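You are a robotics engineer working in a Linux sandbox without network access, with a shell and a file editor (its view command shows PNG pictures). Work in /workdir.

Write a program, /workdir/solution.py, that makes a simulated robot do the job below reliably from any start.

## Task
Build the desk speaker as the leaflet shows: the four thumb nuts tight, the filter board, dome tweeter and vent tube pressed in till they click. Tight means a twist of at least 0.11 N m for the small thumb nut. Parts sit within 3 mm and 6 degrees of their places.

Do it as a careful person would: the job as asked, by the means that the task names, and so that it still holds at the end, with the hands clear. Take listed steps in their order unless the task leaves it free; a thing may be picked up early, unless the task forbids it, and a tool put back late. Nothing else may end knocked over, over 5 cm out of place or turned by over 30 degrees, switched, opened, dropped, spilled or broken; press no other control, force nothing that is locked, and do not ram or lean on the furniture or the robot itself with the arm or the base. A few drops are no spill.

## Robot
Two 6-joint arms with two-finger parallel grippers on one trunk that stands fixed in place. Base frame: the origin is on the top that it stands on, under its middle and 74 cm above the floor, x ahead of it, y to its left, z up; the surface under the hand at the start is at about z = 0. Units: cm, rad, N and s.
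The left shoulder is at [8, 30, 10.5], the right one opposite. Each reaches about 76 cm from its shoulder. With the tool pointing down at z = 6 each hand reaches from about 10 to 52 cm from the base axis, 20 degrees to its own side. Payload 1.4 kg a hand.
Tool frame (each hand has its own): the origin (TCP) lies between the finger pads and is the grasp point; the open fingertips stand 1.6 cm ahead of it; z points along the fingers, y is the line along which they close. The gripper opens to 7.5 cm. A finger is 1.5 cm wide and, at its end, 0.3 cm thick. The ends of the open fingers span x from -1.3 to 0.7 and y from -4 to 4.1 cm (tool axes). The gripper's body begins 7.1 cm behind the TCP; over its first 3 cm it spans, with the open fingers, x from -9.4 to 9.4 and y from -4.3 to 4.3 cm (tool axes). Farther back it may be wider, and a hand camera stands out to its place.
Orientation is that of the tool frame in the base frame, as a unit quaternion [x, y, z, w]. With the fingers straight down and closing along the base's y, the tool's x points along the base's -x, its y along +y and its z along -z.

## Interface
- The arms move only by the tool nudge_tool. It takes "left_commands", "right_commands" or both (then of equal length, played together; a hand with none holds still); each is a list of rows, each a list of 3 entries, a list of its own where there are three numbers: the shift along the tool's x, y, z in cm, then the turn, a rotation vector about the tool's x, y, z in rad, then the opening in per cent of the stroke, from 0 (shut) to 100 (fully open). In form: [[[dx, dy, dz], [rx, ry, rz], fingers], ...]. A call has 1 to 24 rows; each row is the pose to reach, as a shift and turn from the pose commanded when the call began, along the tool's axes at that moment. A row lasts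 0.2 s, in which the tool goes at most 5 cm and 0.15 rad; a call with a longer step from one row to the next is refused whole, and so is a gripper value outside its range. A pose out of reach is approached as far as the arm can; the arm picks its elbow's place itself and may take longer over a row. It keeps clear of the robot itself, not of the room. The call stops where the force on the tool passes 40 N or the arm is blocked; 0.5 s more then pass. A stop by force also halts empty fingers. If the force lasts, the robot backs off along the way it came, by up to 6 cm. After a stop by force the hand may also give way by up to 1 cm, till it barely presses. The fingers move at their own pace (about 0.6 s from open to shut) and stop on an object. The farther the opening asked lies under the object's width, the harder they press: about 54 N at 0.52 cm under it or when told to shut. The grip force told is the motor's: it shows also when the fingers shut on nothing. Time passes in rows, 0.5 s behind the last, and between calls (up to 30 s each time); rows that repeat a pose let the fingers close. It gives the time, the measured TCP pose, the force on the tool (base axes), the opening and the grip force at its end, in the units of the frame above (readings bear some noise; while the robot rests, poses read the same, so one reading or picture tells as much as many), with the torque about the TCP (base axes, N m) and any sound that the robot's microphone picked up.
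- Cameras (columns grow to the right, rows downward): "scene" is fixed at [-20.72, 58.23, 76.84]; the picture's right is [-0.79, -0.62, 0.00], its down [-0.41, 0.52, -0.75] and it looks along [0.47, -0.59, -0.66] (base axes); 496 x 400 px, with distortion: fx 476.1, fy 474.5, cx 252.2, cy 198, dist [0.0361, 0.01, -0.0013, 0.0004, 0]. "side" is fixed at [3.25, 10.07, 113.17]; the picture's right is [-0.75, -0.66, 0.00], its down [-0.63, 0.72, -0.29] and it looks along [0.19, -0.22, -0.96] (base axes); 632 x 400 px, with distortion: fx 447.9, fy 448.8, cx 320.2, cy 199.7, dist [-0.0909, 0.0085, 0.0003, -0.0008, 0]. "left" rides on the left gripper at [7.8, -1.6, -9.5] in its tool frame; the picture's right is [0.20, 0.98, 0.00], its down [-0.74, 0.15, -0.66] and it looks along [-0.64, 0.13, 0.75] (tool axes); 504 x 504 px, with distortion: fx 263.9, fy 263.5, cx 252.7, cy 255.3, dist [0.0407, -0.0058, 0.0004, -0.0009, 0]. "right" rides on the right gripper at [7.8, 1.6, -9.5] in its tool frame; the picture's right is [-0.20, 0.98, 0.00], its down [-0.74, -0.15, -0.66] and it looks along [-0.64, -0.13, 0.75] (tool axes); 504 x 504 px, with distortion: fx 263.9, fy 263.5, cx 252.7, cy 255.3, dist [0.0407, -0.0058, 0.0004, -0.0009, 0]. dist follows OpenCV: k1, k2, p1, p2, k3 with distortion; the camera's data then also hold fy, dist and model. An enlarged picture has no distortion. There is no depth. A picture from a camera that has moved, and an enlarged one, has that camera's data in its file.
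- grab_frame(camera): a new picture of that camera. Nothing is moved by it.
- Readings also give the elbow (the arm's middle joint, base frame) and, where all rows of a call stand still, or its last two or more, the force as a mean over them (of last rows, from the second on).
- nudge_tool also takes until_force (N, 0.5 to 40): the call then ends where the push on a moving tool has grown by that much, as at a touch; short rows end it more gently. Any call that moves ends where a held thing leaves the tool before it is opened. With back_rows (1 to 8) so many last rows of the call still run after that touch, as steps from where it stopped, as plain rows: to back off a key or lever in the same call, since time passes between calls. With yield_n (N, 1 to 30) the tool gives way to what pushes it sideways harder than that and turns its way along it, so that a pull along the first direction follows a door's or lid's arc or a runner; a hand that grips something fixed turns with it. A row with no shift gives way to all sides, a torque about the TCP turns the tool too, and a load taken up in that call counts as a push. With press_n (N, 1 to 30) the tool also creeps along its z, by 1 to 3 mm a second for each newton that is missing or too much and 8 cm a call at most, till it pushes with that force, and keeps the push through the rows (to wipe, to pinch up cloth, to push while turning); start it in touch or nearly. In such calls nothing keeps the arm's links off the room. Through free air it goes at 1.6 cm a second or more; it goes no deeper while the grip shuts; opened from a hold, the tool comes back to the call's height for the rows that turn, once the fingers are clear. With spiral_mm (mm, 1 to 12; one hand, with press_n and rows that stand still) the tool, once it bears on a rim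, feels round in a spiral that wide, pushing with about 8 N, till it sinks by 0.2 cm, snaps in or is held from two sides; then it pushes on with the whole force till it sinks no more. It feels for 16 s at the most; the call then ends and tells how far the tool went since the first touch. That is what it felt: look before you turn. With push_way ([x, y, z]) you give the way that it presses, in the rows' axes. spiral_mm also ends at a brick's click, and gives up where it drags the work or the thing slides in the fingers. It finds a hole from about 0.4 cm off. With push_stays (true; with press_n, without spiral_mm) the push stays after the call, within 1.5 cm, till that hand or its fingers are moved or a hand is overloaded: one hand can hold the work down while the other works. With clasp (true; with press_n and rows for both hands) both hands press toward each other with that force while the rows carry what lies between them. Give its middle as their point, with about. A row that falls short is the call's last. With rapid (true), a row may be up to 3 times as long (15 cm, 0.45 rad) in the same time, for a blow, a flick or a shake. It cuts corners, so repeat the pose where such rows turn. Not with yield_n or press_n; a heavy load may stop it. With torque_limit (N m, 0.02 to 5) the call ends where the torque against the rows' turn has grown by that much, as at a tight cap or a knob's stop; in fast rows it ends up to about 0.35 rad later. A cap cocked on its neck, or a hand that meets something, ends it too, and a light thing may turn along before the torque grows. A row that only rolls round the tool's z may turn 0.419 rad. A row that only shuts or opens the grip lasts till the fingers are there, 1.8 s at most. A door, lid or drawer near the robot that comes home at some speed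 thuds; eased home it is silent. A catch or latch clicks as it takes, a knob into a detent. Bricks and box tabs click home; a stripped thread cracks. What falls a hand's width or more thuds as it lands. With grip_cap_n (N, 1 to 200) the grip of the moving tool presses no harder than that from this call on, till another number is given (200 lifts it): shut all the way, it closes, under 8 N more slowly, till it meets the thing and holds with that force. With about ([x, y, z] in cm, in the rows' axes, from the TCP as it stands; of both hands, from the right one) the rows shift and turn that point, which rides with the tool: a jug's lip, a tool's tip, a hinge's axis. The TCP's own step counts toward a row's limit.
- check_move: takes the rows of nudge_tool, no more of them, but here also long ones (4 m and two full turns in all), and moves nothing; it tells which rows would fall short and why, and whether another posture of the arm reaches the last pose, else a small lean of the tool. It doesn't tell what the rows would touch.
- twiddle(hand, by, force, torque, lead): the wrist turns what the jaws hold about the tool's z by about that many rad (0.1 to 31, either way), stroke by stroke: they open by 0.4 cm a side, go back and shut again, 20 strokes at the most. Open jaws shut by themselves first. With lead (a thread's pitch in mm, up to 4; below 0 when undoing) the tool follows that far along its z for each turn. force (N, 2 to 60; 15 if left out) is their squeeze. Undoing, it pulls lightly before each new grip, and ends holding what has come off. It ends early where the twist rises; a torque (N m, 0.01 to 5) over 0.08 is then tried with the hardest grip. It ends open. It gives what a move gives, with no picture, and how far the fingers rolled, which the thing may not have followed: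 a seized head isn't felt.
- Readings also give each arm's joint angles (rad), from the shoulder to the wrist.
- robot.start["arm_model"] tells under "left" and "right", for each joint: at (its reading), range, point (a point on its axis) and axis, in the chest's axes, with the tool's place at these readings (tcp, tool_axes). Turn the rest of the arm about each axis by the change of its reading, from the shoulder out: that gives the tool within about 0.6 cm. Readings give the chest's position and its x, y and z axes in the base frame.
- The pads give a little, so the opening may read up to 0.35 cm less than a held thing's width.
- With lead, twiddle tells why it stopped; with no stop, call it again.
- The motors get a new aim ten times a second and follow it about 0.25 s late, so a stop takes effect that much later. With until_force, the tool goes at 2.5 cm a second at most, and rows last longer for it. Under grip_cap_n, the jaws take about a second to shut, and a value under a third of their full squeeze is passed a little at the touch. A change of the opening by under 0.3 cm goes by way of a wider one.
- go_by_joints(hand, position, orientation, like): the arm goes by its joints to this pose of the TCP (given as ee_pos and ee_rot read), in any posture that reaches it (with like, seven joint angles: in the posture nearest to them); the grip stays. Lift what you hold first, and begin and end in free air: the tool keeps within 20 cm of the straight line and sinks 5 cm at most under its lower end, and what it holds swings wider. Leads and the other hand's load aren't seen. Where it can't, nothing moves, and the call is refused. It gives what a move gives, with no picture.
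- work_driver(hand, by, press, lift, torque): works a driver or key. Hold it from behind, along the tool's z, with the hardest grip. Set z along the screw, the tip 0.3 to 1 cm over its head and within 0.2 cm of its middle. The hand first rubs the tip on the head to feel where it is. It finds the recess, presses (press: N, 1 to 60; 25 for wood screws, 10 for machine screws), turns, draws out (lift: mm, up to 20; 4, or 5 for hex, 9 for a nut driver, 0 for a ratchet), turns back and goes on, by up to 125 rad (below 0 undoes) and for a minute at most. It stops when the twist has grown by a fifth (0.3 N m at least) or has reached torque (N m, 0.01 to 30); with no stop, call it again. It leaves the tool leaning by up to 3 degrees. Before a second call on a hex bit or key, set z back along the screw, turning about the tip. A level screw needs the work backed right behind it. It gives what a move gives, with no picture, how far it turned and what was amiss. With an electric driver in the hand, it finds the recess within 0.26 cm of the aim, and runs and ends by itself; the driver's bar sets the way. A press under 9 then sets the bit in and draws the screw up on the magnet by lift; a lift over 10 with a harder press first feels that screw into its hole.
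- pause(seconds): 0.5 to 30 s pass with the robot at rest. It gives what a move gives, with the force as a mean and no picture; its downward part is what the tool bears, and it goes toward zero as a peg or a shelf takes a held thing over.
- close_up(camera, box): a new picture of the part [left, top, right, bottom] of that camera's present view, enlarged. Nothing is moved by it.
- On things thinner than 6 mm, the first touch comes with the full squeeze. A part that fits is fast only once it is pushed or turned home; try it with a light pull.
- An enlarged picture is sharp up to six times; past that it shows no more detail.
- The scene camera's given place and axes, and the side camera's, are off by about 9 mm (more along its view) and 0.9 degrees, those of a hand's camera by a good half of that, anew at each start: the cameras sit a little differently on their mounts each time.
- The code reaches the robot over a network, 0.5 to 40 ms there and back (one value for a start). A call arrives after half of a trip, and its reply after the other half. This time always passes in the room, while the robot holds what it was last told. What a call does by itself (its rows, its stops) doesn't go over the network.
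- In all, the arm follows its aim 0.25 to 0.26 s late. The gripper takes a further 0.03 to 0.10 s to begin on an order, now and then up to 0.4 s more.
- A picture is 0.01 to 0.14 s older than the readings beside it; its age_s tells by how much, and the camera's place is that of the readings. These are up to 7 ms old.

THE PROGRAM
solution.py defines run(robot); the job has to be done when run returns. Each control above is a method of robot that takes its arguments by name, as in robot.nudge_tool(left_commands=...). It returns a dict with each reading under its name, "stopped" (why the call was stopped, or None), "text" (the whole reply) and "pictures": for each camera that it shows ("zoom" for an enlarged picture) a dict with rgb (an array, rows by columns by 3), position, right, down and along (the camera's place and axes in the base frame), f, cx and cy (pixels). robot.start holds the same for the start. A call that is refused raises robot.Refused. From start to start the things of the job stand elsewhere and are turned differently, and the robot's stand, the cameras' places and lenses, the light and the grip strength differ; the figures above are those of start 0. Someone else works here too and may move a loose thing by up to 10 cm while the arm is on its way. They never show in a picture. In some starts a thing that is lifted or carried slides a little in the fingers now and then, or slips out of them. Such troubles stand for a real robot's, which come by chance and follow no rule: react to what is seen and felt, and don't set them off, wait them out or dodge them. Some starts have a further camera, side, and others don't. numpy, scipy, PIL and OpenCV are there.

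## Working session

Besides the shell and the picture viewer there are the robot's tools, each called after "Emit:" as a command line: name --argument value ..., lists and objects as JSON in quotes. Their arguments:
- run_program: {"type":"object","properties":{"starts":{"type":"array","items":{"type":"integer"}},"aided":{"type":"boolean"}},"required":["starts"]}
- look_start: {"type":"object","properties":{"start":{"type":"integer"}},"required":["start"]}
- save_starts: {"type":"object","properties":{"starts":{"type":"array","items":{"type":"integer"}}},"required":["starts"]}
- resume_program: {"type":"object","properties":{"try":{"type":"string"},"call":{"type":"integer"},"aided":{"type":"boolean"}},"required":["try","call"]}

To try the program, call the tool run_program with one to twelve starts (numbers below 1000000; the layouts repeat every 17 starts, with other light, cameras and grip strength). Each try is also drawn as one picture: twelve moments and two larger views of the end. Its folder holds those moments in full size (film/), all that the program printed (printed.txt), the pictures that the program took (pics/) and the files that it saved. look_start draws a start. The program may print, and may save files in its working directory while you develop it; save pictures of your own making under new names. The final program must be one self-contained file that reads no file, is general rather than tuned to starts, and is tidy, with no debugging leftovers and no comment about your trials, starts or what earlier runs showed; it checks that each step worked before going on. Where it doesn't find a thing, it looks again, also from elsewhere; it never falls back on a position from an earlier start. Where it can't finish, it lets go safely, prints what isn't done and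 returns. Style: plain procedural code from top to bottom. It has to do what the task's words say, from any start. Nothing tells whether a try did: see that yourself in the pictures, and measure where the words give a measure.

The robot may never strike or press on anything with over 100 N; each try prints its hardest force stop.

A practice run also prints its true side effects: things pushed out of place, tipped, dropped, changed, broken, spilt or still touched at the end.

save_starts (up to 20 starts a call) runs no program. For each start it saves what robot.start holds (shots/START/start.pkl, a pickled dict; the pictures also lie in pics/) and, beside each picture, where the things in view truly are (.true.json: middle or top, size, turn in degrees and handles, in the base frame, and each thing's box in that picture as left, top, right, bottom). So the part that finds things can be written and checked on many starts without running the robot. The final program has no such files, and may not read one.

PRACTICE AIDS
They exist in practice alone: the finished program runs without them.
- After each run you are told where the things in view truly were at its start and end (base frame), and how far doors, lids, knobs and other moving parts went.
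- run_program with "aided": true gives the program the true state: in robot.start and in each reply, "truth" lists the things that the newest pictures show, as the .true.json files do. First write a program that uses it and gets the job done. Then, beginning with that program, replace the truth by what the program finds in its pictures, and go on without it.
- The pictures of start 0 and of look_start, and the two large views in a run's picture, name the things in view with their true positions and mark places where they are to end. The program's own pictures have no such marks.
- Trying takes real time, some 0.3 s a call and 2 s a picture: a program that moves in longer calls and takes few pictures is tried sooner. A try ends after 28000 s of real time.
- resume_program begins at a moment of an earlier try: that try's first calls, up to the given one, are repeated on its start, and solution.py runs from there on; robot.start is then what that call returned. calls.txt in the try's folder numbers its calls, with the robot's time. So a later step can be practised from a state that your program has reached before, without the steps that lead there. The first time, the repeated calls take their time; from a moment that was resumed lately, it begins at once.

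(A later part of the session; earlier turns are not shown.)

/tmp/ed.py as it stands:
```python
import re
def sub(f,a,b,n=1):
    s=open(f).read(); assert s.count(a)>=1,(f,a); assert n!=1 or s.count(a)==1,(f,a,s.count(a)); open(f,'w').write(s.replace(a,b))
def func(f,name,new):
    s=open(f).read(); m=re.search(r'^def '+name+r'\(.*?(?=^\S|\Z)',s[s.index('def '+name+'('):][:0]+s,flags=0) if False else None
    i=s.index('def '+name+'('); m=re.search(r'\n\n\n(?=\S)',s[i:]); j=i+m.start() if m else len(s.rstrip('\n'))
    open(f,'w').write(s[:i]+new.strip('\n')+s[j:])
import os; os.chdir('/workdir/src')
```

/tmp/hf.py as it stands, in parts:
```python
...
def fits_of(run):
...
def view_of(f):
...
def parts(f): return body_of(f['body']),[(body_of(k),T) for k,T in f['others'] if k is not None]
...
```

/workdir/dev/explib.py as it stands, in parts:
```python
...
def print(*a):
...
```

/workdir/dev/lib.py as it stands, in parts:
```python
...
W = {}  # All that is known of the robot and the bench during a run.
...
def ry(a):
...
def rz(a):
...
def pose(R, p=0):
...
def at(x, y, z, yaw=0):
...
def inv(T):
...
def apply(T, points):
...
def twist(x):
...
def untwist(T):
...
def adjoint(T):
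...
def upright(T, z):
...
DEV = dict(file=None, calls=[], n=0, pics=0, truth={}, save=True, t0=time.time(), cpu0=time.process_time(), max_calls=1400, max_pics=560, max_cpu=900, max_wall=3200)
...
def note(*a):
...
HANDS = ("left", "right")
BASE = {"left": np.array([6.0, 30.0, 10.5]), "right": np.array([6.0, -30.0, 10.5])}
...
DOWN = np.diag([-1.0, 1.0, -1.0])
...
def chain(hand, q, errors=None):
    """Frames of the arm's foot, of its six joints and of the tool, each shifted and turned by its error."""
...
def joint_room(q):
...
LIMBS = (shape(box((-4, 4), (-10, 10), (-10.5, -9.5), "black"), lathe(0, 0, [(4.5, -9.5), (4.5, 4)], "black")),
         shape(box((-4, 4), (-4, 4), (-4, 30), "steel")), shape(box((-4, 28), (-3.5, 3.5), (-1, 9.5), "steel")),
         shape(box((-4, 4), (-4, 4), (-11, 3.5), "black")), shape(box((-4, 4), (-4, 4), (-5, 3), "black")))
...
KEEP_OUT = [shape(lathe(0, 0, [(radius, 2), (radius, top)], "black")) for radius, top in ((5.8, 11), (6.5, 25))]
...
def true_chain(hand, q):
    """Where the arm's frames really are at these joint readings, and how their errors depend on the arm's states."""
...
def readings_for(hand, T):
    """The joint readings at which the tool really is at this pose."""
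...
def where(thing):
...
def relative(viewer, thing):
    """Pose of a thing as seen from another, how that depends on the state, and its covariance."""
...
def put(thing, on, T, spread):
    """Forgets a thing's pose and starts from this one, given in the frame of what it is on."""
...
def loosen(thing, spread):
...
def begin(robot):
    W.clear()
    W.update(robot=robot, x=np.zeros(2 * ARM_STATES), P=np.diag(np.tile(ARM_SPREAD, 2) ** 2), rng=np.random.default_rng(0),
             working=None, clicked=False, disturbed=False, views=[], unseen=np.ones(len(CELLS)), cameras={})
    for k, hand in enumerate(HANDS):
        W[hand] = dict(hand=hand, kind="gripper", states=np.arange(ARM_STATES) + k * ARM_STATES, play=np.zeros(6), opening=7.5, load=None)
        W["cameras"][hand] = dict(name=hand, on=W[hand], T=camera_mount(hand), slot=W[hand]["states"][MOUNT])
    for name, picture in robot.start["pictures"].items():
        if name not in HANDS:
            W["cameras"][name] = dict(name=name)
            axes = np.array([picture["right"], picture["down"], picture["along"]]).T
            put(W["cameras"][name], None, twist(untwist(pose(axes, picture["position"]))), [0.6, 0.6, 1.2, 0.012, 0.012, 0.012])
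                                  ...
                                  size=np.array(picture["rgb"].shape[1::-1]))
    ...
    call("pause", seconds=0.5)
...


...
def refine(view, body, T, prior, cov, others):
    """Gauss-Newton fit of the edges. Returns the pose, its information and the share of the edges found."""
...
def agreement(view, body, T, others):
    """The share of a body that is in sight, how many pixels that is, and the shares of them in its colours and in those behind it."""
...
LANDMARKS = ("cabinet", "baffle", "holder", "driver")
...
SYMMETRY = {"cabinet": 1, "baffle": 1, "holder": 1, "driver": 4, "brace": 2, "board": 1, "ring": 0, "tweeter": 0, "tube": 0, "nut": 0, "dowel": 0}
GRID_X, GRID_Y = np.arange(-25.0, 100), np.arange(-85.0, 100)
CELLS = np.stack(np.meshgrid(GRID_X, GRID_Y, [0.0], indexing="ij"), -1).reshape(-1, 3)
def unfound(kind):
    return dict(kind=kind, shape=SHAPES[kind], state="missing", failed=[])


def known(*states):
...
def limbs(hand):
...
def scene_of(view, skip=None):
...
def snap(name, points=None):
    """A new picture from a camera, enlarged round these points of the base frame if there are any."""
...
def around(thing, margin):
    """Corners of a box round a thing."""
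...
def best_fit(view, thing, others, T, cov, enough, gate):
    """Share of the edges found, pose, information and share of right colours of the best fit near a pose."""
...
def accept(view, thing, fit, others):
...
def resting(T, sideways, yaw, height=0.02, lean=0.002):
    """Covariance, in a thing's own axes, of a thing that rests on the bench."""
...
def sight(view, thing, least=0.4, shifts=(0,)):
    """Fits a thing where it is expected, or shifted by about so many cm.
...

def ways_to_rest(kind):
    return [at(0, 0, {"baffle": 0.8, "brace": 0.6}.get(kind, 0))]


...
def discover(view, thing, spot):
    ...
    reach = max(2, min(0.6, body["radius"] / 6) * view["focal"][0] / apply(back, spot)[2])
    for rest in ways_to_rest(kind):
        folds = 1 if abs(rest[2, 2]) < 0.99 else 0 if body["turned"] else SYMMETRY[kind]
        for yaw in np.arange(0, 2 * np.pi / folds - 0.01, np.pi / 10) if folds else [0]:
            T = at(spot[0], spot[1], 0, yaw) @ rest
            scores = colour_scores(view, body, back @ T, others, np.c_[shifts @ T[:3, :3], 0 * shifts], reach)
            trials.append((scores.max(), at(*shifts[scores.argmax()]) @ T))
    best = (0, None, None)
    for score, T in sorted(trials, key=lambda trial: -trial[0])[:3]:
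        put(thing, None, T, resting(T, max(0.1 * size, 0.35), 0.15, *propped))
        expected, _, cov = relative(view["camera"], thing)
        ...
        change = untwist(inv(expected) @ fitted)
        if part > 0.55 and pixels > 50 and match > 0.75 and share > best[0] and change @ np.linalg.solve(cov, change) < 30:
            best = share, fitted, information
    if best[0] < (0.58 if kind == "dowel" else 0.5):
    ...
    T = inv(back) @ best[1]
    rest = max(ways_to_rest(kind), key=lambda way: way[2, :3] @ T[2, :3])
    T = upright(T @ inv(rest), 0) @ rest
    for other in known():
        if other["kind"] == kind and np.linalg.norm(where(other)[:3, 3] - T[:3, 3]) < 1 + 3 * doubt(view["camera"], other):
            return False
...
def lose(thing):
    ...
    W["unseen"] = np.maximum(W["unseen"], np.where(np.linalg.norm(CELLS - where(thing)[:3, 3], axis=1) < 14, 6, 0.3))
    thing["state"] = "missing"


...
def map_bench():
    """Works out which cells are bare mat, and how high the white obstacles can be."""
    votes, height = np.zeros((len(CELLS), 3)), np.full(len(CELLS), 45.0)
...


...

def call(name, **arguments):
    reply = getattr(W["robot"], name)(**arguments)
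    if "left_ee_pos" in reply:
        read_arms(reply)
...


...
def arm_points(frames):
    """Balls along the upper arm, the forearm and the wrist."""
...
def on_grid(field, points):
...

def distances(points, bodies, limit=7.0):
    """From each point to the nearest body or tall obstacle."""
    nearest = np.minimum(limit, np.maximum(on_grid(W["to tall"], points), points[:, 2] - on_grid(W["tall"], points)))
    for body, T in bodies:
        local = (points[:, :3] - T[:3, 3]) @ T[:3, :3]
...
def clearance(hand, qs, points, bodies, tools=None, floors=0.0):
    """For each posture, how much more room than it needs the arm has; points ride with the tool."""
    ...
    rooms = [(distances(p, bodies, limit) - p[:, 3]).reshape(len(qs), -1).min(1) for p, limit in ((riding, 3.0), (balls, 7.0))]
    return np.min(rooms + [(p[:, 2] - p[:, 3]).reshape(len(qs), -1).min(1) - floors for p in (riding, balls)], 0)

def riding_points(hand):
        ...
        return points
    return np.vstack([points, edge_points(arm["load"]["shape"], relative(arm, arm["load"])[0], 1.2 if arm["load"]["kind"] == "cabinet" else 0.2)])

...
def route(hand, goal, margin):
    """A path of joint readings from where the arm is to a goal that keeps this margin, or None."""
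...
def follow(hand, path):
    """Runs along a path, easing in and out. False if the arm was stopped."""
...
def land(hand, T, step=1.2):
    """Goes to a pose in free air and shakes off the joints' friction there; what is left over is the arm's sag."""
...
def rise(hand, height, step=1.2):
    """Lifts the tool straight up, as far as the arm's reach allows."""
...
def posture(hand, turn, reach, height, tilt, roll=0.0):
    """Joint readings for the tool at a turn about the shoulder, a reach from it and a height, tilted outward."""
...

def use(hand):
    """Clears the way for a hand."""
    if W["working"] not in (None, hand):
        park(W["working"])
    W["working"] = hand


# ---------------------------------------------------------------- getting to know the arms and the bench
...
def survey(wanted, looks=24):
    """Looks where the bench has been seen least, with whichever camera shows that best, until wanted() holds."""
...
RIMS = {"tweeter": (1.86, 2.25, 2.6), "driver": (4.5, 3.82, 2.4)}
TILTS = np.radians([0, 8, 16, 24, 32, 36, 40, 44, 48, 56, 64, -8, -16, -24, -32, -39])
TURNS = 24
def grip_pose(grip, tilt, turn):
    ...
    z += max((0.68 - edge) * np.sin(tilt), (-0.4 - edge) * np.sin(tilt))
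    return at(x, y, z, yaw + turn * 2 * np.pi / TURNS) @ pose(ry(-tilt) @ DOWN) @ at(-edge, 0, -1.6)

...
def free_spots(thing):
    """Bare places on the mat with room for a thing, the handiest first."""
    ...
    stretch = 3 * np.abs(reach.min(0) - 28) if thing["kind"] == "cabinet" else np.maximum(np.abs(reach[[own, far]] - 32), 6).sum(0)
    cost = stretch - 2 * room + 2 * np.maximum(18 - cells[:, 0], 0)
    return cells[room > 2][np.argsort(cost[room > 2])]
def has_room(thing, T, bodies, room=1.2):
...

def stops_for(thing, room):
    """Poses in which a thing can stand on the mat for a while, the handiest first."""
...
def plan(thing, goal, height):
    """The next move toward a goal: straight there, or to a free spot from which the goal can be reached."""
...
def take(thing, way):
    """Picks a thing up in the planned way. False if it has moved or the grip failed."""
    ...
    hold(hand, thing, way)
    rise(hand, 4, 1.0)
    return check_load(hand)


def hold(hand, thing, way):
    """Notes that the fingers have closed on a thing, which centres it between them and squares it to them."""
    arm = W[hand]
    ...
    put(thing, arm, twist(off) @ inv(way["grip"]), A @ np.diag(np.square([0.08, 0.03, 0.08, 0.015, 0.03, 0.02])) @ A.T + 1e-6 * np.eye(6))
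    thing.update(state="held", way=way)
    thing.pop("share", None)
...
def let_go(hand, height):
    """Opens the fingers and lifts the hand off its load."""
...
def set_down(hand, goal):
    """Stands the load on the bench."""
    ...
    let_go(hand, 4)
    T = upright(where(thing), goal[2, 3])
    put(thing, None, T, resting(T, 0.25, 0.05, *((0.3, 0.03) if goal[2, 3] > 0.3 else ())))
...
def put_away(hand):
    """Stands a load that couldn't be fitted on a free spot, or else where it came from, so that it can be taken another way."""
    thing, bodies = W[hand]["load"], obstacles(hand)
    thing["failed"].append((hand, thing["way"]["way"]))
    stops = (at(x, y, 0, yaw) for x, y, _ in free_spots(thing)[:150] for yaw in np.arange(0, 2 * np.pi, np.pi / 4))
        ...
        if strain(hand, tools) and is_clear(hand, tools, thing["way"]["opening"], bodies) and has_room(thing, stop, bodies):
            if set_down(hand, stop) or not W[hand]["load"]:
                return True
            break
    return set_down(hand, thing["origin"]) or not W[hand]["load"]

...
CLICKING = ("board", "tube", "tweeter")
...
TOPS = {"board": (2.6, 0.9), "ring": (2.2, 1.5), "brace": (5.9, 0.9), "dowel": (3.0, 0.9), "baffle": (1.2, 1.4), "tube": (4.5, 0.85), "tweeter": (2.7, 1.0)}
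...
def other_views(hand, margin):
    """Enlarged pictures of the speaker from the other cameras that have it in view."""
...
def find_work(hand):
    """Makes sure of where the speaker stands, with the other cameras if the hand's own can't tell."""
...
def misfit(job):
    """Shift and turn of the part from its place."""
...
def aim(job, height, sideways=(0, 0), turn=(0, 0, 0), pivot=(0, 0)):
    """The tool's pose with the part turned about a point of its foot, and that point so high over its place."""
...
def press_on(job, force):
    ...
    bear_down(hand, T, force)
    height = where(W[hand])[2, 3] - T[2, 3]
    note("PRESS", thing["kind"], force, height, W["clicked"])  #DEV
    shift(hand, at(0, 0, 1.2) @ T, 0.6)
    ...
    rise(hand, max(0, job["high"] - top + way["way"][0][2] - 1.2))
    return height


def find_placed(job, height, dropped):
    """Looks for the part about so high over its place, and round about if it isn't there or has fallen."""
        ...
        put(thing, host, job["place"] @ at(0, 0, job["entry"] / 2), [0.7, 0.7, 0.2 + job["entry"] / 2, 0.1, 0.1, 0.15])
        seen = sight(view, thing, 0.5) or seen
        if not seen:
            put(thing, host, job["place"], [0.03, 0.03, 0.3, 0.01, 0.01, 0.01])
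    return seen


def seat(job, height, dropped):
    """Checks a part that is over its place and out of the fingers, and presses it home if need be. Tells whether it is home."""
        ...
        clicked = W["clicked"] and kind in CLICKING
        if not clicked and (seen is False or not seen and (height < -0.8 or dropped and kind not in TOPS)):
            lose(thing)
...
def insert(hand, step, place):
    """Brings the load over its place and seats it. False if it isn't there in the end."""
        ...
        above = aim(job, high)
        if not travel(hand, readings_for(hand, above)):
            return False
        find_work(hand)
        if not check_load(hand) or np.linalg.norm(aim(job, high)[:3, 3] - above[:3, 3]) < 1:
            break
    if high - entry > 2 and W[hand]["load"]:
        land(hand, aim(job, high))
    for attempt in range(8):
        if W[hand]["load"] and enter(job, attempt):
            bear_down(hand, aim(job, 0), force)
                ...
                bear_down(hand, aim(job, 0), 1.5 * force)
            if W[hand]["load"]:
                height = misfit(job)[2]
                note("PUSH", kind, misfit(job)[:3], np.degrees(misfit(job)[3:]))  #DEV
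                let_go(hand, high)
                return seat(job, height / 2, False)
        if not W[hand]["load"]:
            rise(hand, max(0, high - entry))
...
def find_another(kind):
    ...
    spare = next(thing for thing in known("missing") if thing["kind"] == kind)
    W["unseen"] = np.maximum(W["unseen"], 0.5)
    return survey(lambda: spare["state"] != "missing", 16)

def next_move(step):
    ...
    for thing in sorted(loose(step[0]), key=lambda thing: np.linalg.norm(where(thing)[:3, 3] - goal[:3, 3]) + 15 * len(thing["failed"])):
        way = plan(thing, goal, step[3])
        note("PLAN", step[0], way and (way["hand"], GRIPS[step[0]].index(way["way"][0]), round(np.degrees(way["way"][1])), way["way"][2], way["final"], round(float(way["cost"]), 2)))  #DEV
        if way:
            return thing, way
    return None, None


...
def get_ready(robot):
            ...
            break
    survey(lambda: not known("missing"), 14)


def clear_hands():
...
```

```bash
cd /workdir; cat dev/devlib.py; for k in board ring brace dowel baffle driver nut tube tweeter; do echo -n "$k: "; grep -h "PUSH $k" runs/01[4-7]*/log.txt | sed 's/.*PUSH [a-z]* \[\([^]]*\)\].*/\1/' | awk '{print $NF}' | sort -g | tail -6 | tr '\n' ' '; echo; done
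```

```text
import builtins, time, pickle, os, gzip
np.set_printoptions(precision=2, suppress=True, linewidth=200)
DEV = dict(file=None, calls=[], n=0, pics=0, truth={}, save=True, t0=time.time(), cpu0=time.process_time(), max_calls=1400, max_pics=560, max_cpu=900, max_wall=3200)
class Budget(BaseException): pass
SHORT={'desk speaker cabinet':'cabinet','damping ring':'ring','window brace':'brace','walnut dowel':'dowel','front baffle':'baffle','bass driver':'driver','filter board':'board','small thumb nut':'nut','dome tweeter':'tweeter','bass vent tube':'tube'}
def note(*a):
    if DEV['file'] is None: DEV['file'] = open('log.txt', 'w')
    builtins.print(f"[{DEV['n']}]", *a, file=DEV['file'], flush=True)
def truth_error(thing):
    L = [t for t in DEV['truth'] or [] if SHORT.get(t['name']) == thing['kind'] and 'centre' in t]
    if not L: return ''
    T = where(thing); c = apply(T, thing['shape']['middle'])
    t = min(L, key=lambda t: np.linalg.norm(c - t['centre']))
    return f"err {c - t['centre']} tilt {t['tilt']}"
def note_found(thing):
    T = where(thing); note('FOUND', thing['kind'], T[:3, 3], f"yaw {np.degrees(np.arctan2(T[1,0],T[0,0])):.0f}", truth_error(thing))
START = int(os.getcwd().split('start')[-1]) if 'start' in os.getcwd() else -1
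DEV['skip'] = {}; DEV['fits'] = []
def note_fit(view, thing, T, best, blur, cov, others):
    keep_fit(dict(n=DEV['n'], pic=view['pic'], camera=view['camera']['name'], balance=view['balance'], kind=thing['kind'], state=thing.get('state'), body=thing['shape'], T=T, cov=cov, others=others, fitted=best[1], share=best[0]))
    d = untwist(inv(T) @ best[1])
    note('fit', view['camera']['name'], f"pic{view.get('pic')}", thing['kind'], thing.get('state', ''), f"share {best[0]:.2f} col {best[3]:.2f} blur {blur:.1f} d", d[:3], np.degrees(d[3:]).round(1))
    view.setdefault('fits', []).append((thing['shape'], best[1], scene_of(view, thing), best[0]))
    if DEV['save'] and view['focal'][0] > 280 and view['camera']['name'] in HANDS: cv2.imwrite(f"f{view['pic']:03d}.jpg", overlay(view))
def overlay(view):
    img = np.clip(view['smooth'][:, :, ::-1], 0, 255).astype(np.uint8).copy()
    for body, T, others, s in view.get('fits', []):
        for u in outline(view, body, T, others, 900)[1]: cv2.circle(img, tuple(np.round(u * 16).astype(int).tolist()), 9, (255, 0, 255) if s > .4 else (0, 0, 255), -1, cv2.LINE_AA, 4)
    return img
def note_call(name, arguments, reply):
    DEV['n'] += 1
    if DEV['n'] > DEV['max_calls'] or DEV['pics'] > DEV['max_pics'] or time.process_time() - DEV['cpu0'] > DEV['max_cpu'] or time.time() - DEV['t0'] > DEV['max_wall']: raise Budget()
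    if reply.get('truth'): DEV['truth'] = reply['truth'] if isinstance(reply['truth'], list) else reply['truth']['things']
    DEV['all'].update({t['name']: t for t in DEV['truth'] or []})
    DEV['pics'] += len(reply.get('pictures') or {})
    keep = {k: v for k, v in reply.items() if k != 'pictures'}
    keep['pictures'] = {c: {a: b for a, b in p.items() if a != 'rgb'} for c, p in (reply.get('pictures') or {}).items()}
    DEV['calls'].append((name, arguments, keep))
    if 'time' in reply:
        h = arguments.get('hand') or ('left' if 'left_commands' in arguments else 'right')
        extra = {k: v for k, v in arguments.items() if not k.endswith('commands') and k != 'hand'}
        odd = [l for l in reply['text'].split('\n') if not l.startswith(('time', 'left', 'right', 'chest', 'stopped')) or 'reach' in l]
        note(name, h, f"t={reply['time']:.1f} rows {len(arguments.get(h + '_commands', []))}", extra or '', 'at', where(W[h])[:3, 3], 'lag', (W[h]['aimed'] @ twist(np.r_[tuple(arguments[h + '_commands'][-1][:2])]))[:3, 3] - reply[h + '_ee_pos'] if name == 'nudge_tool' else '', 'F', reply[h + '_ft_force'], 'gap', reply[h + '_finger_gap'], reply[h + '_grasp_force'], (reply['stopped'] or '')[:62], *odd)
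def note_end():
    pickle.dump(DEV['calls'], open('calls.pkl', 'wb')); pickle.dump(DEV['fits'], open('fits.pkl', 'wb'))
    for t in known(): note('end', t['kind'], t['state'], where(t)[:3, 3], truth_error(t))
    note('rss', __import__('resource').getrusage(0).ru_maxrss // 1024, 'cpu', time.process_time(), 'pics', DEV['pics'], 'wall', time.time() - DEV['t0'])
DEV['stop'] = 99; DEV['resume'] = None
def checkpoint(k):
    W['step'] = k; note('CHECKPOINT step', k, 'call', DEV['n'], f"cpu {time.process_time() - DEV['cpu0']:.0f} wall {time.time() - DEV['t0']:.0f}")
    pickle.dump(({a: b for a, b in W.items() if a != 'robot'}, DEV['n'], DEV['pics'], DEV['all']), gzip.open(f'ck{k}.pkl', 'wb', 1))
def resumed(robot):
    if not DEV['resume']: return False
    w, DEV['n'], DEV['pics'], DEV['all'] = pickle.load(gzip.open(DEV['resume'], 'rb')); W.clear(); W.update(w, robot=robot)
    W.setdefault('clicked', False)
    for t in W['things']: t.setdefault('failed', [])
    for t in W['things']: t['shape'] = SHAPES['empty holder' if t['kind'] == 'holder' and t['state'] != 'missing' else t['kind']]
    return True
def truth_place(thing):
    """true place of the thing in the true cabinet's frame"""
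    L = [t for t in DEV['truth'] or [] if SHORT.get(t['name']) == thing['kind'] and 'centre' in t]; c = DEV['all'].get('desk speaker cabinet')
    if not L or not c: return ''
    C = at(*c['centre'][:2], 0, np.radians(c['yaw'])); m = apply(inv(where(one('cabinet'))) @ where(thing), thing['shape']['middle'])
    t = min(L, key=lambda t: np.linalg.norm(apply(inv(C), t['centre']) - m))
    return f"TRUE in cabinet {apply(inv(C), t['centre'])} foot {t['foot_top_z']} yaw {t['yaw'] - c['yaw']:.0f} tilt {t['tilt']} cabinet {c['centre']} {c['yaw']}"
DEV['all'] = {}

def keep_fit(f):
    names = {id(b): k for k, b in SHAPES.items()}; names.update({id(b): k for k, b in enumerate(LIMBS)}); names[id(MAST)] = 'MAST'
    for h in HANDS: names[id(W[h]['shape'])] = (h, W[h]['drawn'])
    f['body'] = names.get(id(f['body']), f['kind']); f['others'] = [(names.get(id(b)), T) for b, T in f['others']]; DEV['fits'].append(f)
def body_of(k): return gripper_shape(*k) if isinstance(k, tuple) else MAST if k == 'MAST' else LIMBS[k] if isinstance(k, int) else SHAPES[k]
def go_on(k):
    note('FAILED', k, STEPS[k][0]); return STEPS[k][0] not in ('baffle', 'driver') and not W['left']['load'] and not W['right']['load']
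board: 0. 0.01 0.01] 0.06 0.14] 0.28] 
ring: 0.08] 0.13 0.13 0.15] 0.23] 0.26] 
brace: 0.09] 0.13] 0.14 0.22] 3.31 4.74 
dowel: 0.29] 0.31 0.35 0.61 0.64 0.69 
baffle: 0.08] 0.1 0.19] 0.67 0.71 0.75 
driver: -0.03] -0.01] 0.05] 0.05] 0.18] 0.56 
nut: 0.08] 0.11] 0.13] 0.15] 0.22] 0.26] 
tube: 0.05] 0.05] 0.07] 0.17] 0.27] 0.72 
tweeter: -0.01] 0.02] 0.04 0.04] 0.13 0.23] 
```

```bash
cd /workdir; python3 /tmp/q1.py; grep -n -E "^\[(35[2-9]|36[0-5])\]" runs/017_start87/log.txt | cut -c1-330 | head -40; grep -h -o "clear of the robot[^']*\|meet[^']*\|robot's body[^']*\|other arm[^']*" runs/01[4-7]*/log.txt | sort | uniq -c | sort -rn | head
```

```text
354 [np.float64(29.2), np.float64(29.2), np.float64(29.2), np.float64(29.2), np.float64(29.2), np.float64(29.2)] [np.float64(25.0), np.float64(25.0), np.float64(25.0), np.float64(25.0), np.float64(25.0), np.float64(25.0)]
355 [np.float64(8.8), np.float64(6.6), np.float64(16.2), np.float64(11.3), np.float64(11.2), np.float64(8.1)] [np.float64(11.0), np.float64(8.2), np.float64(7.5), np.float64(6.6), np.float64(6.3), np.float64(4.9)]
357 [np.float64(8.3), np.float64(5.7), np.float64(13.2), np.float64(13.2), np.float64(13.2), np.float64(10.5)] [np.float64(9.1), np.float64(7.4), np.float64(10.9), np.float64(8.0), np.float64(8.0), np.float64(7.1)]
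361 [np.float64(8.4), np.float64(5.7), np.float64(13.2), np.float64(13.2), np.float64(13.2), np.float64(10.6)] [np.float64(9.1), np.float64(7.4), np.float64(11.2), np.float64(8.2), np.float64(8.2), np.float64(7.3)]
362 [np.float64(8.3), np.float64(6.0), np.float64(14.5), np.float64(12.2), np.float64(11.7), np.float64(9.1)] [np.float64(9.9), np.float64(7.8), np.float64(8.2), np.float64(6.4), np.float64(6.4), np.float64(5.5)]
364 [np.float64(8.3), np.float64(6.0), np.float64(14.5), np.float64(12.2), np.float64(11.8), np.float64(9.1)] [np.float64(9.9), np.float64(7.8), np.float64(8.2), np.float64(6.3), np.float64(6.4), np.float64(5.4)]
790:[352] nudge_tool right t=519.8 rows 4  at [ 23.62 -27.06   5.82] lag [-0.14 -0.13 -0.06] F [0.8, 0.0, -0.9] gap 3.96 0.0 
791:[352] PLAN baffle ('left', 2, 36, 0, True, 2.99)
792:[352] travel right [-0.   -0.16  1.47  1.24  1.58  0.01] 33
793:[353] nudge_tool right t=523.4 rows 15  at [ 35.55 -29.87  26.8 ] lag [ 0.06  0.05 -0.24] F [0.5, -1.2, 0.4] gap 3.96 0.1 
794:[353] travel left [ 1.22  0.87  0.91  0.71  1.35 -0.28] 74
795:[354] nudge_tool left t=526.8 rows 14  at [49.46 11.31 18.29] lag [ 0.19 -0.33 -0.19] F [2.5, -0.6, 1.1] gap 4.45 0.0 
796:[355] nudge_tool left t=530.1 rows 14  at [ 23.79 -24.98   5.71] lag [-0.14 -0.25 -0.28] F [1.4, -1.1, 0.7] gap 4.45 0.0 
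797:[356] fit left pic109 baffle loose share 0.87 col 1.00 blur 13.5 d [ 0.32 -0.12 -0.01] [-0.1 -0.1  0.2]
798:[357] nudge_tool left t=533.1 rows 12  at [ 23.51 -26.92   2.21] lag [-0.12  0.08 -0.02] F [-1.8, 6.0, -1.4] gap 4.45 0.1 
799:[358] fit left pic110 baffle loose share 0.83 col 1.00 blur 2.5 d [-0.06  0.12 -0.06] [-0.1  0.   0. ]
800:[359] nudge_tool left t=535.5 rows 9  at [ 23.29 -26.82   1.77] lag [0.12 0.   0.01] F [-0.5, -0.4, 0.2] gap 4.45 0.1 
801:[359] settle [ 0.13 -0.01  0.03] [-0.    0.01 -0.08]
802:[360] nudge_tool left t=537.8 rows 9  at [ 23.42 -26.84   1.89] lag [-0.1  -0.04 -0.09] F [-1.1, 5.1, 0.2] gap 4.45 0.0 
803:[360] settle [-0.01  0.01 -0.1 ] [0.02 0.05 0.02]
804:[361] nudge_tool left t=539.0 rows 2  at [ 23.4  -26.95   1.96] lag [ 0.05  0.13 -0.08] F [0.3, -1.5, -0.3] gap 3.17 59.9 
805:[362] nudge_tool left t=540.5 rows 5  at [ 23.2  -26.38   4.75] lag [ 0.23 -0.54  1.24] F [1.4, -4.3, -0.6] gap 3.08 60.3  left hand out of reach, approached as far as the arm can: row 5 (row 5: the arm would meet the other arm; short by 0.3 cm and 0.0 rad)
806:[363] fit left pic111 baffle held share 0.00 col 0.00 blur 9.0 d [0. 0. 0.] [0. 0. 0.]
807:[363] fit left pic111 baffle held share 0.80 col 1.00 blur 34.0 d [ 0.31 -0.03 -1.21] [  0.4 -10.3   0.1]
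808:[363] SLID baffle [ 0.31 -0.03 -1.21  0.01 -0.18  0.  ]
809:[363] travel left [ 0.01 -0.08  1.92  1.29  2.03  1.58] 85
810:[364] nudge_tool left t=541.7 rows 18  at [ 23.21 -26.37   4.74] lag [16.17 30.81  8.24] F [1.9, -2.3, -0.2] gap 3.08 59.6  left hand out of reach, approached as far as the arm can: row 1 (row 1: the arm would meet the other arm; short by 1.5 cm and 0.0 rad)
811:[364] travel left [ 0.01 -0.08  1.92  1.29  2.03  1.58] 85
812:[365] nudge_tool left t=542.5 rows 18  at [ 23.21 -26.37   4.73] lag [16.17 30.82  8.24] F [1.5, -2.4, 0.2] gap 3.08 59.2  left hand out of reach, approached as far as the arm can: row 1 (row 1: the arm would meet the other arm; short by 1.5 cm and 0.0 rad)
813:[365] travel left [0.36 0.75 1.07 1.08 1.97 1.1 ] 51
    104 meet the robot
     11 meet the other arm; short by 1.5 cm and 0.0 rad)
      6 meet the other arm; short by 28.0 cm and 0.524 rad; another posture of the arm reaches the last pose)
      5 meet the other arm; short by 1.6 cm and 0.0 rad)
      4 meet the other arm; short by 34.2 cm and 0.925 rad; no clear posture reaches the last pose from here)
      4 meet the other arm; short by 1.1 cm and 0.017 rad)
      4 meet the other arm; short by 0.3 cm and 0.0 rad)
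      3 meet the other arm; short by 37.3 cm and 2.461 rad; no clear posture reaches the last pose from here)
      3 meet the other arm; short by 31.6 cm and 0.384 rad; another posture of the arm reaches the last pose)
      3 meet the other arm; short by 30.5 cm and 0.401 rad; another posture of the arm reaches the last pose)
```

```bash
cd /workdir; cat > /tmp/e20.py <<'E'
import sys; sys.path.insert(0,'/tmp')
from ed import *
# --- E, B
func('6move.py','obstacles','''
def arm_bodies(hand, q):
    """An arm's moving links and its hand, grown by the distance that the robot keeps between its arms."""
    bodies = zip([*LIMBS[1:], W[hand]["shape"]], (3, 4, 5, 5, 8), true_chain(hand, q)[0][[2, 3, 4, 5, 7]])
    return [(dict(body, planes=body["planes"] - np.float32([0, 0, 0, by]), radius=body["radius"] + by), T) for body, by, T in bodies]


def obstacles(hand, skip=None, arms=True):
    """What a hand has to keep clear of; without arms, the other arm is taken to be out of the way."""
    other = HANDS[hand == "left"]
    bodies = W["fixtures"] + limbs(hand)[:1] + limbs(other)[:1] + (arm_bodies(other, W[other]["q"]) if arms else [])
    bodies += [(body, at(*BASE[side][:2], 0)) for body, side in zip(KEEP_OUT, (hand, other))]
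    return bodies + [(thing["shape"], where(thing)) for thing in known() if thing is not skip and thing is not W[hand]["load"]]
''')
sub('6move.py','''    return np.min(rooms + [(p[:, 2]''','''    by_shoulder = np.array([apply(inv(frames[2]) @ T, points[:, :3]) for frames, T in zip(chains, tools)])
    rooms.append(((np.abs(by_shoulder - LIMBS[1]["middle"]) - np.ptp(LIMBS[1]["points"], axis=0) / 2).max(2) - points[:, 3]).min(1))
    return np.min(rooms + [(p[:, 2]''')
sub('6move.py','''1.2 if arm["load"]["kind"] == "cabinet" else 0.2''','''1.8 if arm["load"]["kind"] == "cabinet" else 0.2''')
func('6move.py','travel','''
def has_slipped(hand):
    return W[hand]["load"] is not None and W[hand]["gap"] < W[hand]["load"]["way"]["width"] - 0.55


def travel(hand, goal, margins=(1.0, 0.3)):
    """Takes the arm through free air to these joint readings. After a stop it tries a wider berth first."""
    if joint_room(goal) < 0:
        note("travel", hand, goal, "out of range")  #DEV
        return False
    other = HANDS[hand == "left"]
    if hand == W["working"] and in_the_way(other, W[other]["q"], goal):
        note("MAKEWAY", other)  #DEV
        park(other, goal)
    for tries in (margins, (2.0, *margins)):
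        path = next((path for path in (route(hand, goal, margin) for margin in tries) if path is not None), None)
        note("travel", hand, goal, "no route" if path is None else len(path))  #DEV
        if path is None or has_slipped(hand):
            return False
        if follow(hand, path):
            return True
    return False
''')
func('6move.py','park','''
def in_the_way(hand, q, goal):
    """Whether an arm in a posture hinders the other from taking its goal posture and from rising there."""
    other = HANDS[hand == "left"]
    frames, points = true_chain(other, goal)[0], riding_points(other)
    points = np.vstack([np.c_[apply(frames[-1], points[:, :3]), points[:, 3]], arm_points(frames)])
    return (distances(np.vstack([points, points + (0, 0, 3, 0)]), arm_bodies(hand, q), 8.0, False) - np.tile(points[:, 3], 2)).min() < 1


def park(hand, goal=None):
    """Lifts an arm out of the other's way, and clear of the posture that the other is to take."""
    outward = 1 if hand == "left" else -1
    for turn, *rest in PARKING:
        q = posture(hand, outward * turn, *rest)
        if (goal is None or not in_the_way(hand, q, goal)) and clearance(hand, [q], riding_points(hand), obstacles(hand))[0] > 1.5 and travel(hand, q):
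            return
''')
func('6move.py','use','''
def use(hand):
    """Clears the way for a hand."""
    idle, W["working"] = W["working"], hand
    if idle not in (None, hand):
        park(idle)
''')
sub('6move.py','''def distances(points, bodies, limit=7.0):
    """From each point to the nearest body or tall obstacle."""
    nearest = np.minimum(limit, np.maximum(on_grid(W["to tall"], points), points[:, 2] - on_grid(W["tall"], points)))
''','''def distances(points, bodies, limit=7.0, walls=True):
    """From each point to the nearest body or tall obstacle."""
    nearest = np.full(len(points), limit, float)
    if walls:
        nearest = np.minimum(limit, np.maximum(on_grid(W["to tall"], points), points[:, 2] - on_grid(W["tall"], points)))
''')
sub('6move.py','''

def call(name''','''# Postures for an idle arm: outward turn, reach, height and tilt.
PARKING = [(turn, reach, 26, 0.6) for turn, reach in ((0.7, 30), (0.35, 30), (0, 30), (0, 36), (-0.2, 36), (-0.5, 36))]
PARKING += [(turn, 34, 44, 1.15) for turn in (0.7, 0.35, 0, -0.3)] + [(turn, 30, 30, 0.7) for turn in (1.3, 1.9, -1.2, -1.8)]


def call(name''')
sub('8plan.py','''    cost = stretch - 2 * room + 2 * np.maximum(18 - cells[:, 0], 0)''','''    cost = stretch - 2 * room + 2 * np.maximum(18 - cells[:, 0], 0) + 2 * np.maximum(24 - reach.min(0), 0)''')
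# --- sag, C
sub('9hold.py','''    rise(hand, 4, 1.0)
    return check_load(hand)''','''    rise(hand, 4, 1.0)
    sag = (arm["aimed"] - chain(hand, arm["q"])[-1])[2, 3]
    if sag > 0.9 and not has_slipped(hand):
        arm["aimed"] = chain(hand, arm["q"])[-1]
        rise(hand, sag, 1.0)
    return check_load(hand)''')
func('9hold.py','check_load','''
def slid_fit(view, thing, others, T, cov):
    """The best of many fits begun from poses to which a load may have slid, as best_fit gives it."""
    best = best_fit(view, thing, others, T, cov, 0.5, 16)
    for spread, count in ((1.0, 14), (0.5, 8), (0.25, 5)) if best[0] < 0.9 * thing.get("share", 0.8) else ():
        middle = T if spread == 1 else best[1]
        for x in spread * W["rng"].standard_normal((count, 6)) @ np.linalg.cholesky(cov).T:
            fitted, information, share = refine(view, thing["shape"], middle @ twist(x), T, cov, others)
            change = untwist(inv(T) @ fitted)
            if share > best[0] + 0.02 and change @ np.linalg.solve(cov, change) < 16 and agreement(view, thing["shape"], fitted, others)[2] > 0.5:
                best = share, fitted, information, 1
    return best


def check_load(hand, view=None):
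    """Sees how the load sits in the fingers, where it may have slid. False if it is gone."""
    arm, thing = W[hand], W[hand]["load"]
    if has_slipped(hand):
        note("dropped", thing["kind"])  #DEV
        arm["load"] = None
        put(thing, None, where(thing), [1] * 6)
        lose(thing)
        return False
    view, A = view or snap(hand, around(thing, 0.8)), adjoint(inv(relative(arm, thing)[0]) @ at(0, 0, 1.2))
    creep, slide = (A @ np.diag(np.square([x, 0.01, x, 0.004, turn, 0.004])) @ A.T for x, turn in ((0.025, 0.008), (0.35, 0.12)))
    loosen(thing, creep)
    others, (T, _, cov) = scene_of(view, thing), relative(view["camera"], thing)
    fit = best_fit(view, thing, others, T, cov, 0.4, 30)
    if fit[0] < 0.85 * thing.get("share", 1):
        other = slid_fit(view, thing, others, T, cov + slide)
        if other[0] > max(0.38, fit[0] + (0.06 if thing["slid"] else 0.12)):
            note("SLID", thing["kind"], untwist(inv(T) @ other[1]), f"share {other[0]:.2f}")  #DEV
            loosen(thing, slide)
            fit, thing["slid"] = other, True
    if fit[0] > 0.27:
        accept(view, thing, fit, others)
    if not thing["slid"]:
        thing.setdefault("share", max(0.5, fit[0]))
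    return True
''')
sub('9hold.py','thing.update(state="held", way=way)','thing.update(state="held", way=way, slid=False)')
sub('9hold.py','T = upright(where(thing), goal[2, 3])','T = upright(where(thing) @ inv(goal), 0) @ goal')
sub('9hold.py','''    thing, bodies = W[hand]["load"], obstacles(hand)
    thing["failed"]''','''    thing, bodies = W[hand]["load"], obstacles(hand, arms=False)
    if not check_load(hand):
        return True
    thing["failed"]''')
sub('9hold.py','''            if set_down(hand, stop) or not W[hand]["load"]:
                return True
            break
    return set_down(hand, thing["origin"]) or not W[hand]["load"]''','''            if set_down(hand, stop) or not W[hand]["load"] or not check_load(hand):
                return True
            break
    return set_down(hand, thing["origin"]) or not W[hand]["load"] or not check_load(hand)''')
# --- F
sub('9job.py','''            if W[hand]["load"]:
                height = misfit(job)[2]
                note("PUSH", kind, misfit(job)[:3], np.degrees(misfit(job)[3:]))  #DEV
                let_go(hand, high)
                return seat(job, height / 2, False)
''','''            if W[hand]["load"] and not has_slipped(hand):
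                height = misfit(job)[2]
                note("PUSH", kind, misfit(job)[:3], np.degrees(misfit(job)[3:]))  #DEV
                if height < max(1.0, 0.4 * entry) or W["clicked"] or attempt > 5:
                    let_go(hand, high)
                    return seat(job, height / 2, False)
                note("JAM", kind)  #DEV
                job["thing"].update(slid=True, share=1)
        if has_slipped(hand):
            check_load(hand)
''')
sub('9job.py','''        if not travel(hand, readings_for(hand, above)):
            return False
        find_work(hand)''','''        if not travel(hand, readings_for(hand, above)):
            if has_slipped(hand) and np.linalg.norm((where(job["thing"]) - where(job["host"]) @ place)[:2, 3]) < 2:
                break
            return False
        find_work(hand)''')
sub('9job.py','''    if high - entry > 2 and W[hand]["load"]:
        land(hand, aim(job, high))
    for attempt in range(8):
        if W[hand]["load"] and enter''','''    if high - entry > 2 and W[hand]["load"] and not has_slipped(hand):
        land(hand, aim(job, high))
    for attempt in range(8):
        if W[hand]["load"] and not has_slipped(hand) and enter''')
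sub('9job.py','''    height = where(W[hand])[2, 3] - T[2, 3]
''','''    *aside, height = apply(where(W[hand]), (0, 0, 1.6)) - apply(T, (0, 0, 1.6))
''')
sub('9job.py','''    return height


def find_placed''','''    return height if np.linalg.norm(aside) < 0.6 else -1.0


def find_placed''')
sub('9job.py','''        seen = sight(view, thing, 0.5) or seen
        if not seen:
            put(thing, host, job["place"], [0.03, 0.03, 0.3, 0.01, 0.01, 0.01])
    return seen
''','''        seen = sight(view, thing, 0.5) or seen
        if not seen:
            put(thing, host, job["place"], [0.03, 0.03, 0.3, 0.01, 0.01, 0.01])
    if seen is None and (dropped or thing["kind"] in LANDMARKS):
        seen = any(sight(view, thing) for view in other_views(job["hand"], 2.5)) or None
    return seen
''')
sub('9job.py','''(height < -0.8 or dropped and kind not in TOPS)''','''(height < -0.8 or dropped and kind not in ("dowel", "ring", *CLICKING))''')
# --- G
func('5see.py','ways_to_rest','''
def ways_to_rest(thing):
    """A thing stands upright, unless it has gone astray during the job; then it may have toppled."""
    standing = at(0, 0, {"baffle": 0.8, "brace": 0.6}.get(thing["kind"], 0))
    return [standing, LYING[thing["kind"]]] if thing["astray"] and thing["kind"] in LYING else [standing]
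''')
sub('5see.py','''GRID_X, GRID_Y =''','''# Parts that can topple, and how they lie then.
LYING = {"dowel": pose(ry(np.pi / 2), (-1.5, 0, 0.39)), "nut": pose(ry(np.pi / 2), (-0.96, 0, 0.886)), "tube": pose(ry(1.433), (-2.2, 0, 1.486))}
GRID_X, GRID_Y =''')
sub('5see.py','state="missing", failed=[])','state="missing", failed=[], astray=W["begun"])')
sub('5see.py','''    thing["state"] = "missing"
''','''    thing.update(state="missing", astray=W["begun"])
''')
sub('3est.py','''working=None, clicked=False,''','''working=None, begun=False, clicked=False,''')
sub('9job.py','''    survey(lambda: not known("missing"), 14)
''','''    survey(lambda: not known("missing"), 14)
    W["begun"] = True
''')
sub('9job.py','''    W["unseen"] = np.maximum(W["unseen"], 0.5)
''','''    spare["astray"], W["unseen"] = True, np.maximum(W["unseen"], 0.5)
''')
sub('5see.py','''    for rest in ways_to_rest(kind):
        folds = 1 if abs(rest[2, 2]) < 0.99 else 0 if body["turned"] else SYMMETRY[kind]
''','''    for rest in ways_to_rest(thing):
        folds, turns = 1 if rest[2, 2] < 0.99 else 0 if body["turned"] else SYMMETRY[kind], []
''')
sub('5see.py','''            trials.append((scores.max(), at(*shifts[scores.argmax()]) @ T))
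    best = (0, None, None)
    for score, T in sorted(trials, key=lambda trial: -trial[0])[:3]:
''','''            turns.append((scores.max(), at(*shifts[scores.argmax()]) @ T))
        trials += sorted(turns, key=lambda turn: -turn[0])[:3]
    best = (0, None, None)
    for score, T in trials:
''')
sub('5see.py','''        if part > 0.55 and pixels > 50 and match > 0.75 and share > best[0] and change @ np.linalg.solve(cov, change) < 30:
''','''        share -= 0.05 * (T[2, 2] < 0.5)
        if part > 0.55 and pixels > 50 and match > 0.75 and share > best[0] and change @ np.linalg.solve(cov, change) < 30:
''')
sub('5see.py','''    rest = max(ways_to_rest(kind), key''','''    rest = max(ways_to_rest(thing), key''')
sub('5see.py','''    for other in known():
        if other["kind"] == kind and''','''    if kind not in LANDMARKS and distances(apply(T, [body["middle"]]), [(other["shape"], where(other)) for other in known()], 1.0, False)[0] < 0:
        return False
    for other in known():
        if other["kind"] == kind and''')
sub('8plan.py','48, 56, 64, -8','48, 56, 64, 90, -8')
sub('8plan.py','''    return at(x, y, z, yaw + turn * 2 * np.pi / TURNS) @ pose(ry(-tilt) @ DOWN) @ at(-edge, 0, -1.6)''',
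'''    ahead = min(0.5, grip[4] / 2 - 0.12) - 0.95 * np.cos(tilt) if tilt > 0.9 else 0
    return at(x, y, z, yaw + turn * 2 * np.pi / TURNS) @ pose(ry(-tilt) @ DOWN, (ahead, 0, 0)) @ at(-edge, 0, -1.6)''')
func('8plan.py','stops_for','''
def is_lying(thing):
    return where(thing)[2, 2] < 0.5


def stops_for(thing, room):
    """Poses in which a thing can rest on the mat for a while, the handiest first."""
    yaws = np.arange(0, 2 * np.pi, np.pi / 6) if SYMMETRY[thing["kind"]] in (1, 2) or is_lying(thing) else [0]
    bodies, rest = obstacles("left", thing, arms=False), LYING[thing["kind"]] if is_lying(thing) else np.eye(4)
    return (T for T in (at(x, y, 0, yaw) @ rest for x, y, _ in free_spots(thing)[:60] for yaw in yaws) if has_room(thing, T, bodies, room))
''')
sub('9job.py','''        way = plan(thing, goal, step[3])
''','''        way = plan(thing, goal, step[3])
        if step[0] == "dowel" and is_lying(thing) and not (way and way["final"]):
            T = where(thing) @ pose(ry(np.pi) @ rz(np.pi), (0, 0, 3))
            put(thing, None, T, resting(T, 0.3, 0.1))
            way = plan(thing, goal, step[3])
''')
E
python3 /tmp/e20.py && python3 dev/build.py lib && python3 - <<'E'
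import sys; sys.path.insert(0,'/workdir/dev')
from lib import *
T=LYING['dowel']@pose(ry(np.pi)@rz(np.pi),(0,0,3)); print(T)
W['x']=np.zeros(144)
for k,h in enumerate(HANDS): W[h]=dict(states=np.arange(72)+72*k)
for p in PARKING: q=posture('left',*p); print(p,q,round(joint_room(q),2), round(joint_room(posture('right',-p[0],*p[1:])),2))
E
```

```text
[[ 0.    0.   -1.    1.5 ]
 [ 0.   -1.    0.    0.  ]
 [-1.   -0.   -0.    0.39]
 [ 0.    0.    0.    1.  ]]
(0.7, 30, 26, 0.6) [-0.7  -0.16  1.49  1.22  1.57  0.  ] 0.32 0.32
(0.35, 30, 26, 0.6) [-0.35 -0.16  1.49  1.22  1.57  0.  ] 0.32 0.32
(0, 30, 26, 0.6) [ 0.   -0.16  1.49  1.22  1.57  0.  ] 0.32 0.32
(0, 36, 26, 0.6) [0.   0.06 1.28 1.2  1.57 0.  ] 0.33 0.33
(-0.2, 36, 26, 0.6) [0.2  0.06 1.28 1.2  1.57 0.  ] 0.33 0.33
(-0.5, 36, 26, 0.6) [ 0.5   0.06  1.28  1.2   1.57 -0.  ] 0.33 0.33
(0.7, 34, 44, 1.15) [-0.7  -0.08  0.91  1.17  1.57 -0.  ] 0.37 0.37
(0.35, 34, 44, 1.15) [-0.35 -0.08  0.91  1.17  1.57 -0.  ] 0.37 0.37
(0, 34, 44, 1.15) [ 0.   -0.08  0.91  1.17  1.57  0.  ] 0.37 0.37
(-0.3, 34, 44, 1.15) [ 0.3  -0.08  0.91  1.17  1.57 -0.  ] 0.37 0.37
(1.3, 30, 30, 0.7) [-1.3  -0.18  1.36  1.25  1.57 -0.  ] 0.28 0.28
(1.9, 30, 30, 0.7) [-1.9  -0.18  1.36  1.25  1.57 -0.  ] 0.28 0.28
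(-1.2, 30, 30, 0.7) [ 1.2  -0.18  1.36  1.25  1.57  0.  ] 0.28 0.28
(-1.8, 30, 30, 0.7) [ 1.8  -0.18  1.36  1.25  1.57 -0.  ] 0.28 0.28
```

```bash
cd /workdir; python3 - <<'E'
import sys; sys.path.insert(0,'/tmp')
from ed import *
sub('6move.py',' + [(turn, 30, 30, 0.7) for turn in (1.3, 1.9, -1.2, -1.8)]','')
E
python3 dev/build.py lib; cat > /tmp/hs.py <<'E'
import sys; sys.path.insert(0,'/tmp')
from hf import *
lib.note_fit=lambda *a:None
for run in sys.argv[1:]:
  last=None; cnt={}
  for f in fits_of(run):
    if f['state']=='held' and f['camera'] in HANDS and f['fn'] and f['pic']!=last and f['share']<0.85:
        last=f['pic']; cnt[f['kind']]=cnt.get(f['kind'],0)+1
        if cnt[f['kind']]>4: continue
        v=view_of(f); body,others=parts(f); G=next(T for k,T in f['others'] if isinstance(k,tuple) and k[0]==f['camera'])
        A=adjoint(inv(inv(G)@f['T'])@at(0,0,1.2)); slide=A@np.diag(np.square([.35,.01,.35,.004,.12,.004]))@A.T
        t=time.time(); r=slid_fit(v,dict(shape=body,share=1),others,f['T'],f['cov']+slide)
        d=untwist(inv(f['fitted'])@r[1])
        if r[0]>f['share']+.04: print(run,f['pic'],f['kind'],'old %.2f new %.2f'%(f['share'],r[0]),d[:3],np.degrees(d[3:]).round(1),round(time.time()-t,1),flush=True)
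  print(run,cnt)
E
(timeout 170 python3 /tmp/hs.py 017_start87 017_start88 017_start92 > /tmp/o1.txt &  timeout 170 python3 /tmp/hs.py 017_start85 017_start89 017_start94 > /tmp/o2.txt; wait); cat /tmp/o1.txt /tmp/o2.txt
```

```text
017_start87 50 brace old 0.57 new 0.85 [ 0.01 -0.   -0.01] [0.2 0.8 1. ] 1.8
017_start87 52 brace old 0.42 new 0.67 [-0.09 -0.21 -0.91] [-3.1  0.6  0.1] 4.2
017_start87 53 brace old 0.67 new 0.76 [-0.01 -0.06 -0.11] [-4.4 -0.1  0.7] 3.6
017_start87 62 dowel old 0.45 new 0.50 [-0.02  0.02  0.06] [-0.1 -0.2  0. ] 1.3
017_start87 111 baffle old 0.00 new 0.81 [ 0.31 -0.03 -1.21] [  0.4 -10.3   0.1] 2.0
017_start87 {'cabinet': 2, 'board': 5, 'ring': 5, 'brace': 4, 'dowel': 14, 'baffle': 2}
017_start88 25 board old 0.24 new 0.29 [-0.03  0.01  0.01] [ 0.1 -0.5 -0.2] 7.3
017_start88 33 ring old 0.56 new 0.61 [-0.  0.  0.] [ 0. -0.  0.] 6.6
017_start88 53 dowel old 0.46 new 0.56 [ 0.05  0.01 -0.09] [-0.4  0.6  0. ] 2.0
017_start88 59 dowel old 0.62 new 0.67 [ 0.01  0.01 -0.02] [-0.2  0.2 -0. ] 1.7
017_start88 89 baffle old 0.27 new 0.34 [ 0.02 -0.06 -0.25] [-2.8 -1.1  0. ] 5.4
017_start88 90 baffle old 0.30 new 0.36 [ 0.02 -0.01 -0.12] [-0.4 -0.9  0. ] 5.2
017_start88 91 baffle old 0.37 new 0.79 [ 0.03 -0.01 -0.29] [-0.4 -1.6  0.1] 4.5
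017_start88 110 nut old 0.47 new 0.54 [-0. -0.  0.] [-0. -0.  0.] 5.0
017_start85 24 board old 0.18 new 0.26 [-0.    0.01  0.  ] [ 0.1 -0.3 -0.1] 7.3
017_start85 109 driver old 0.00 new 0.69 [ 0.04  0.08 -0.36] [ 0.8 -0.4 -0. ] 7.1
017_start85 116 nut old 0.00 new 0.64 [-0.04  0.07 -0.57] [ 2.3  1.9 -0. ] 5.5
017_start85 118 nut old 0.41 new 0.59 [0.01 0.01 0.04] [-1.1 -4.5  0.1] 5.3
017_start85 119 nut old 0.57 new 0.61 [0. 0. 0.] [ 0. -0.  0.] 4.6
017_start85 {'board': 5, 'ring': 3, 'brace': 4, 'dowel': 12, 'baffle': 4, 'driver': 3, 'nut': 14, 'tube': 3, 'tweeter': 3}
017_start89 30 board old 0.15 new 0.22 [0.04 0.01 0.03] [ 0.1 -0.5  0.1] 5.7
```

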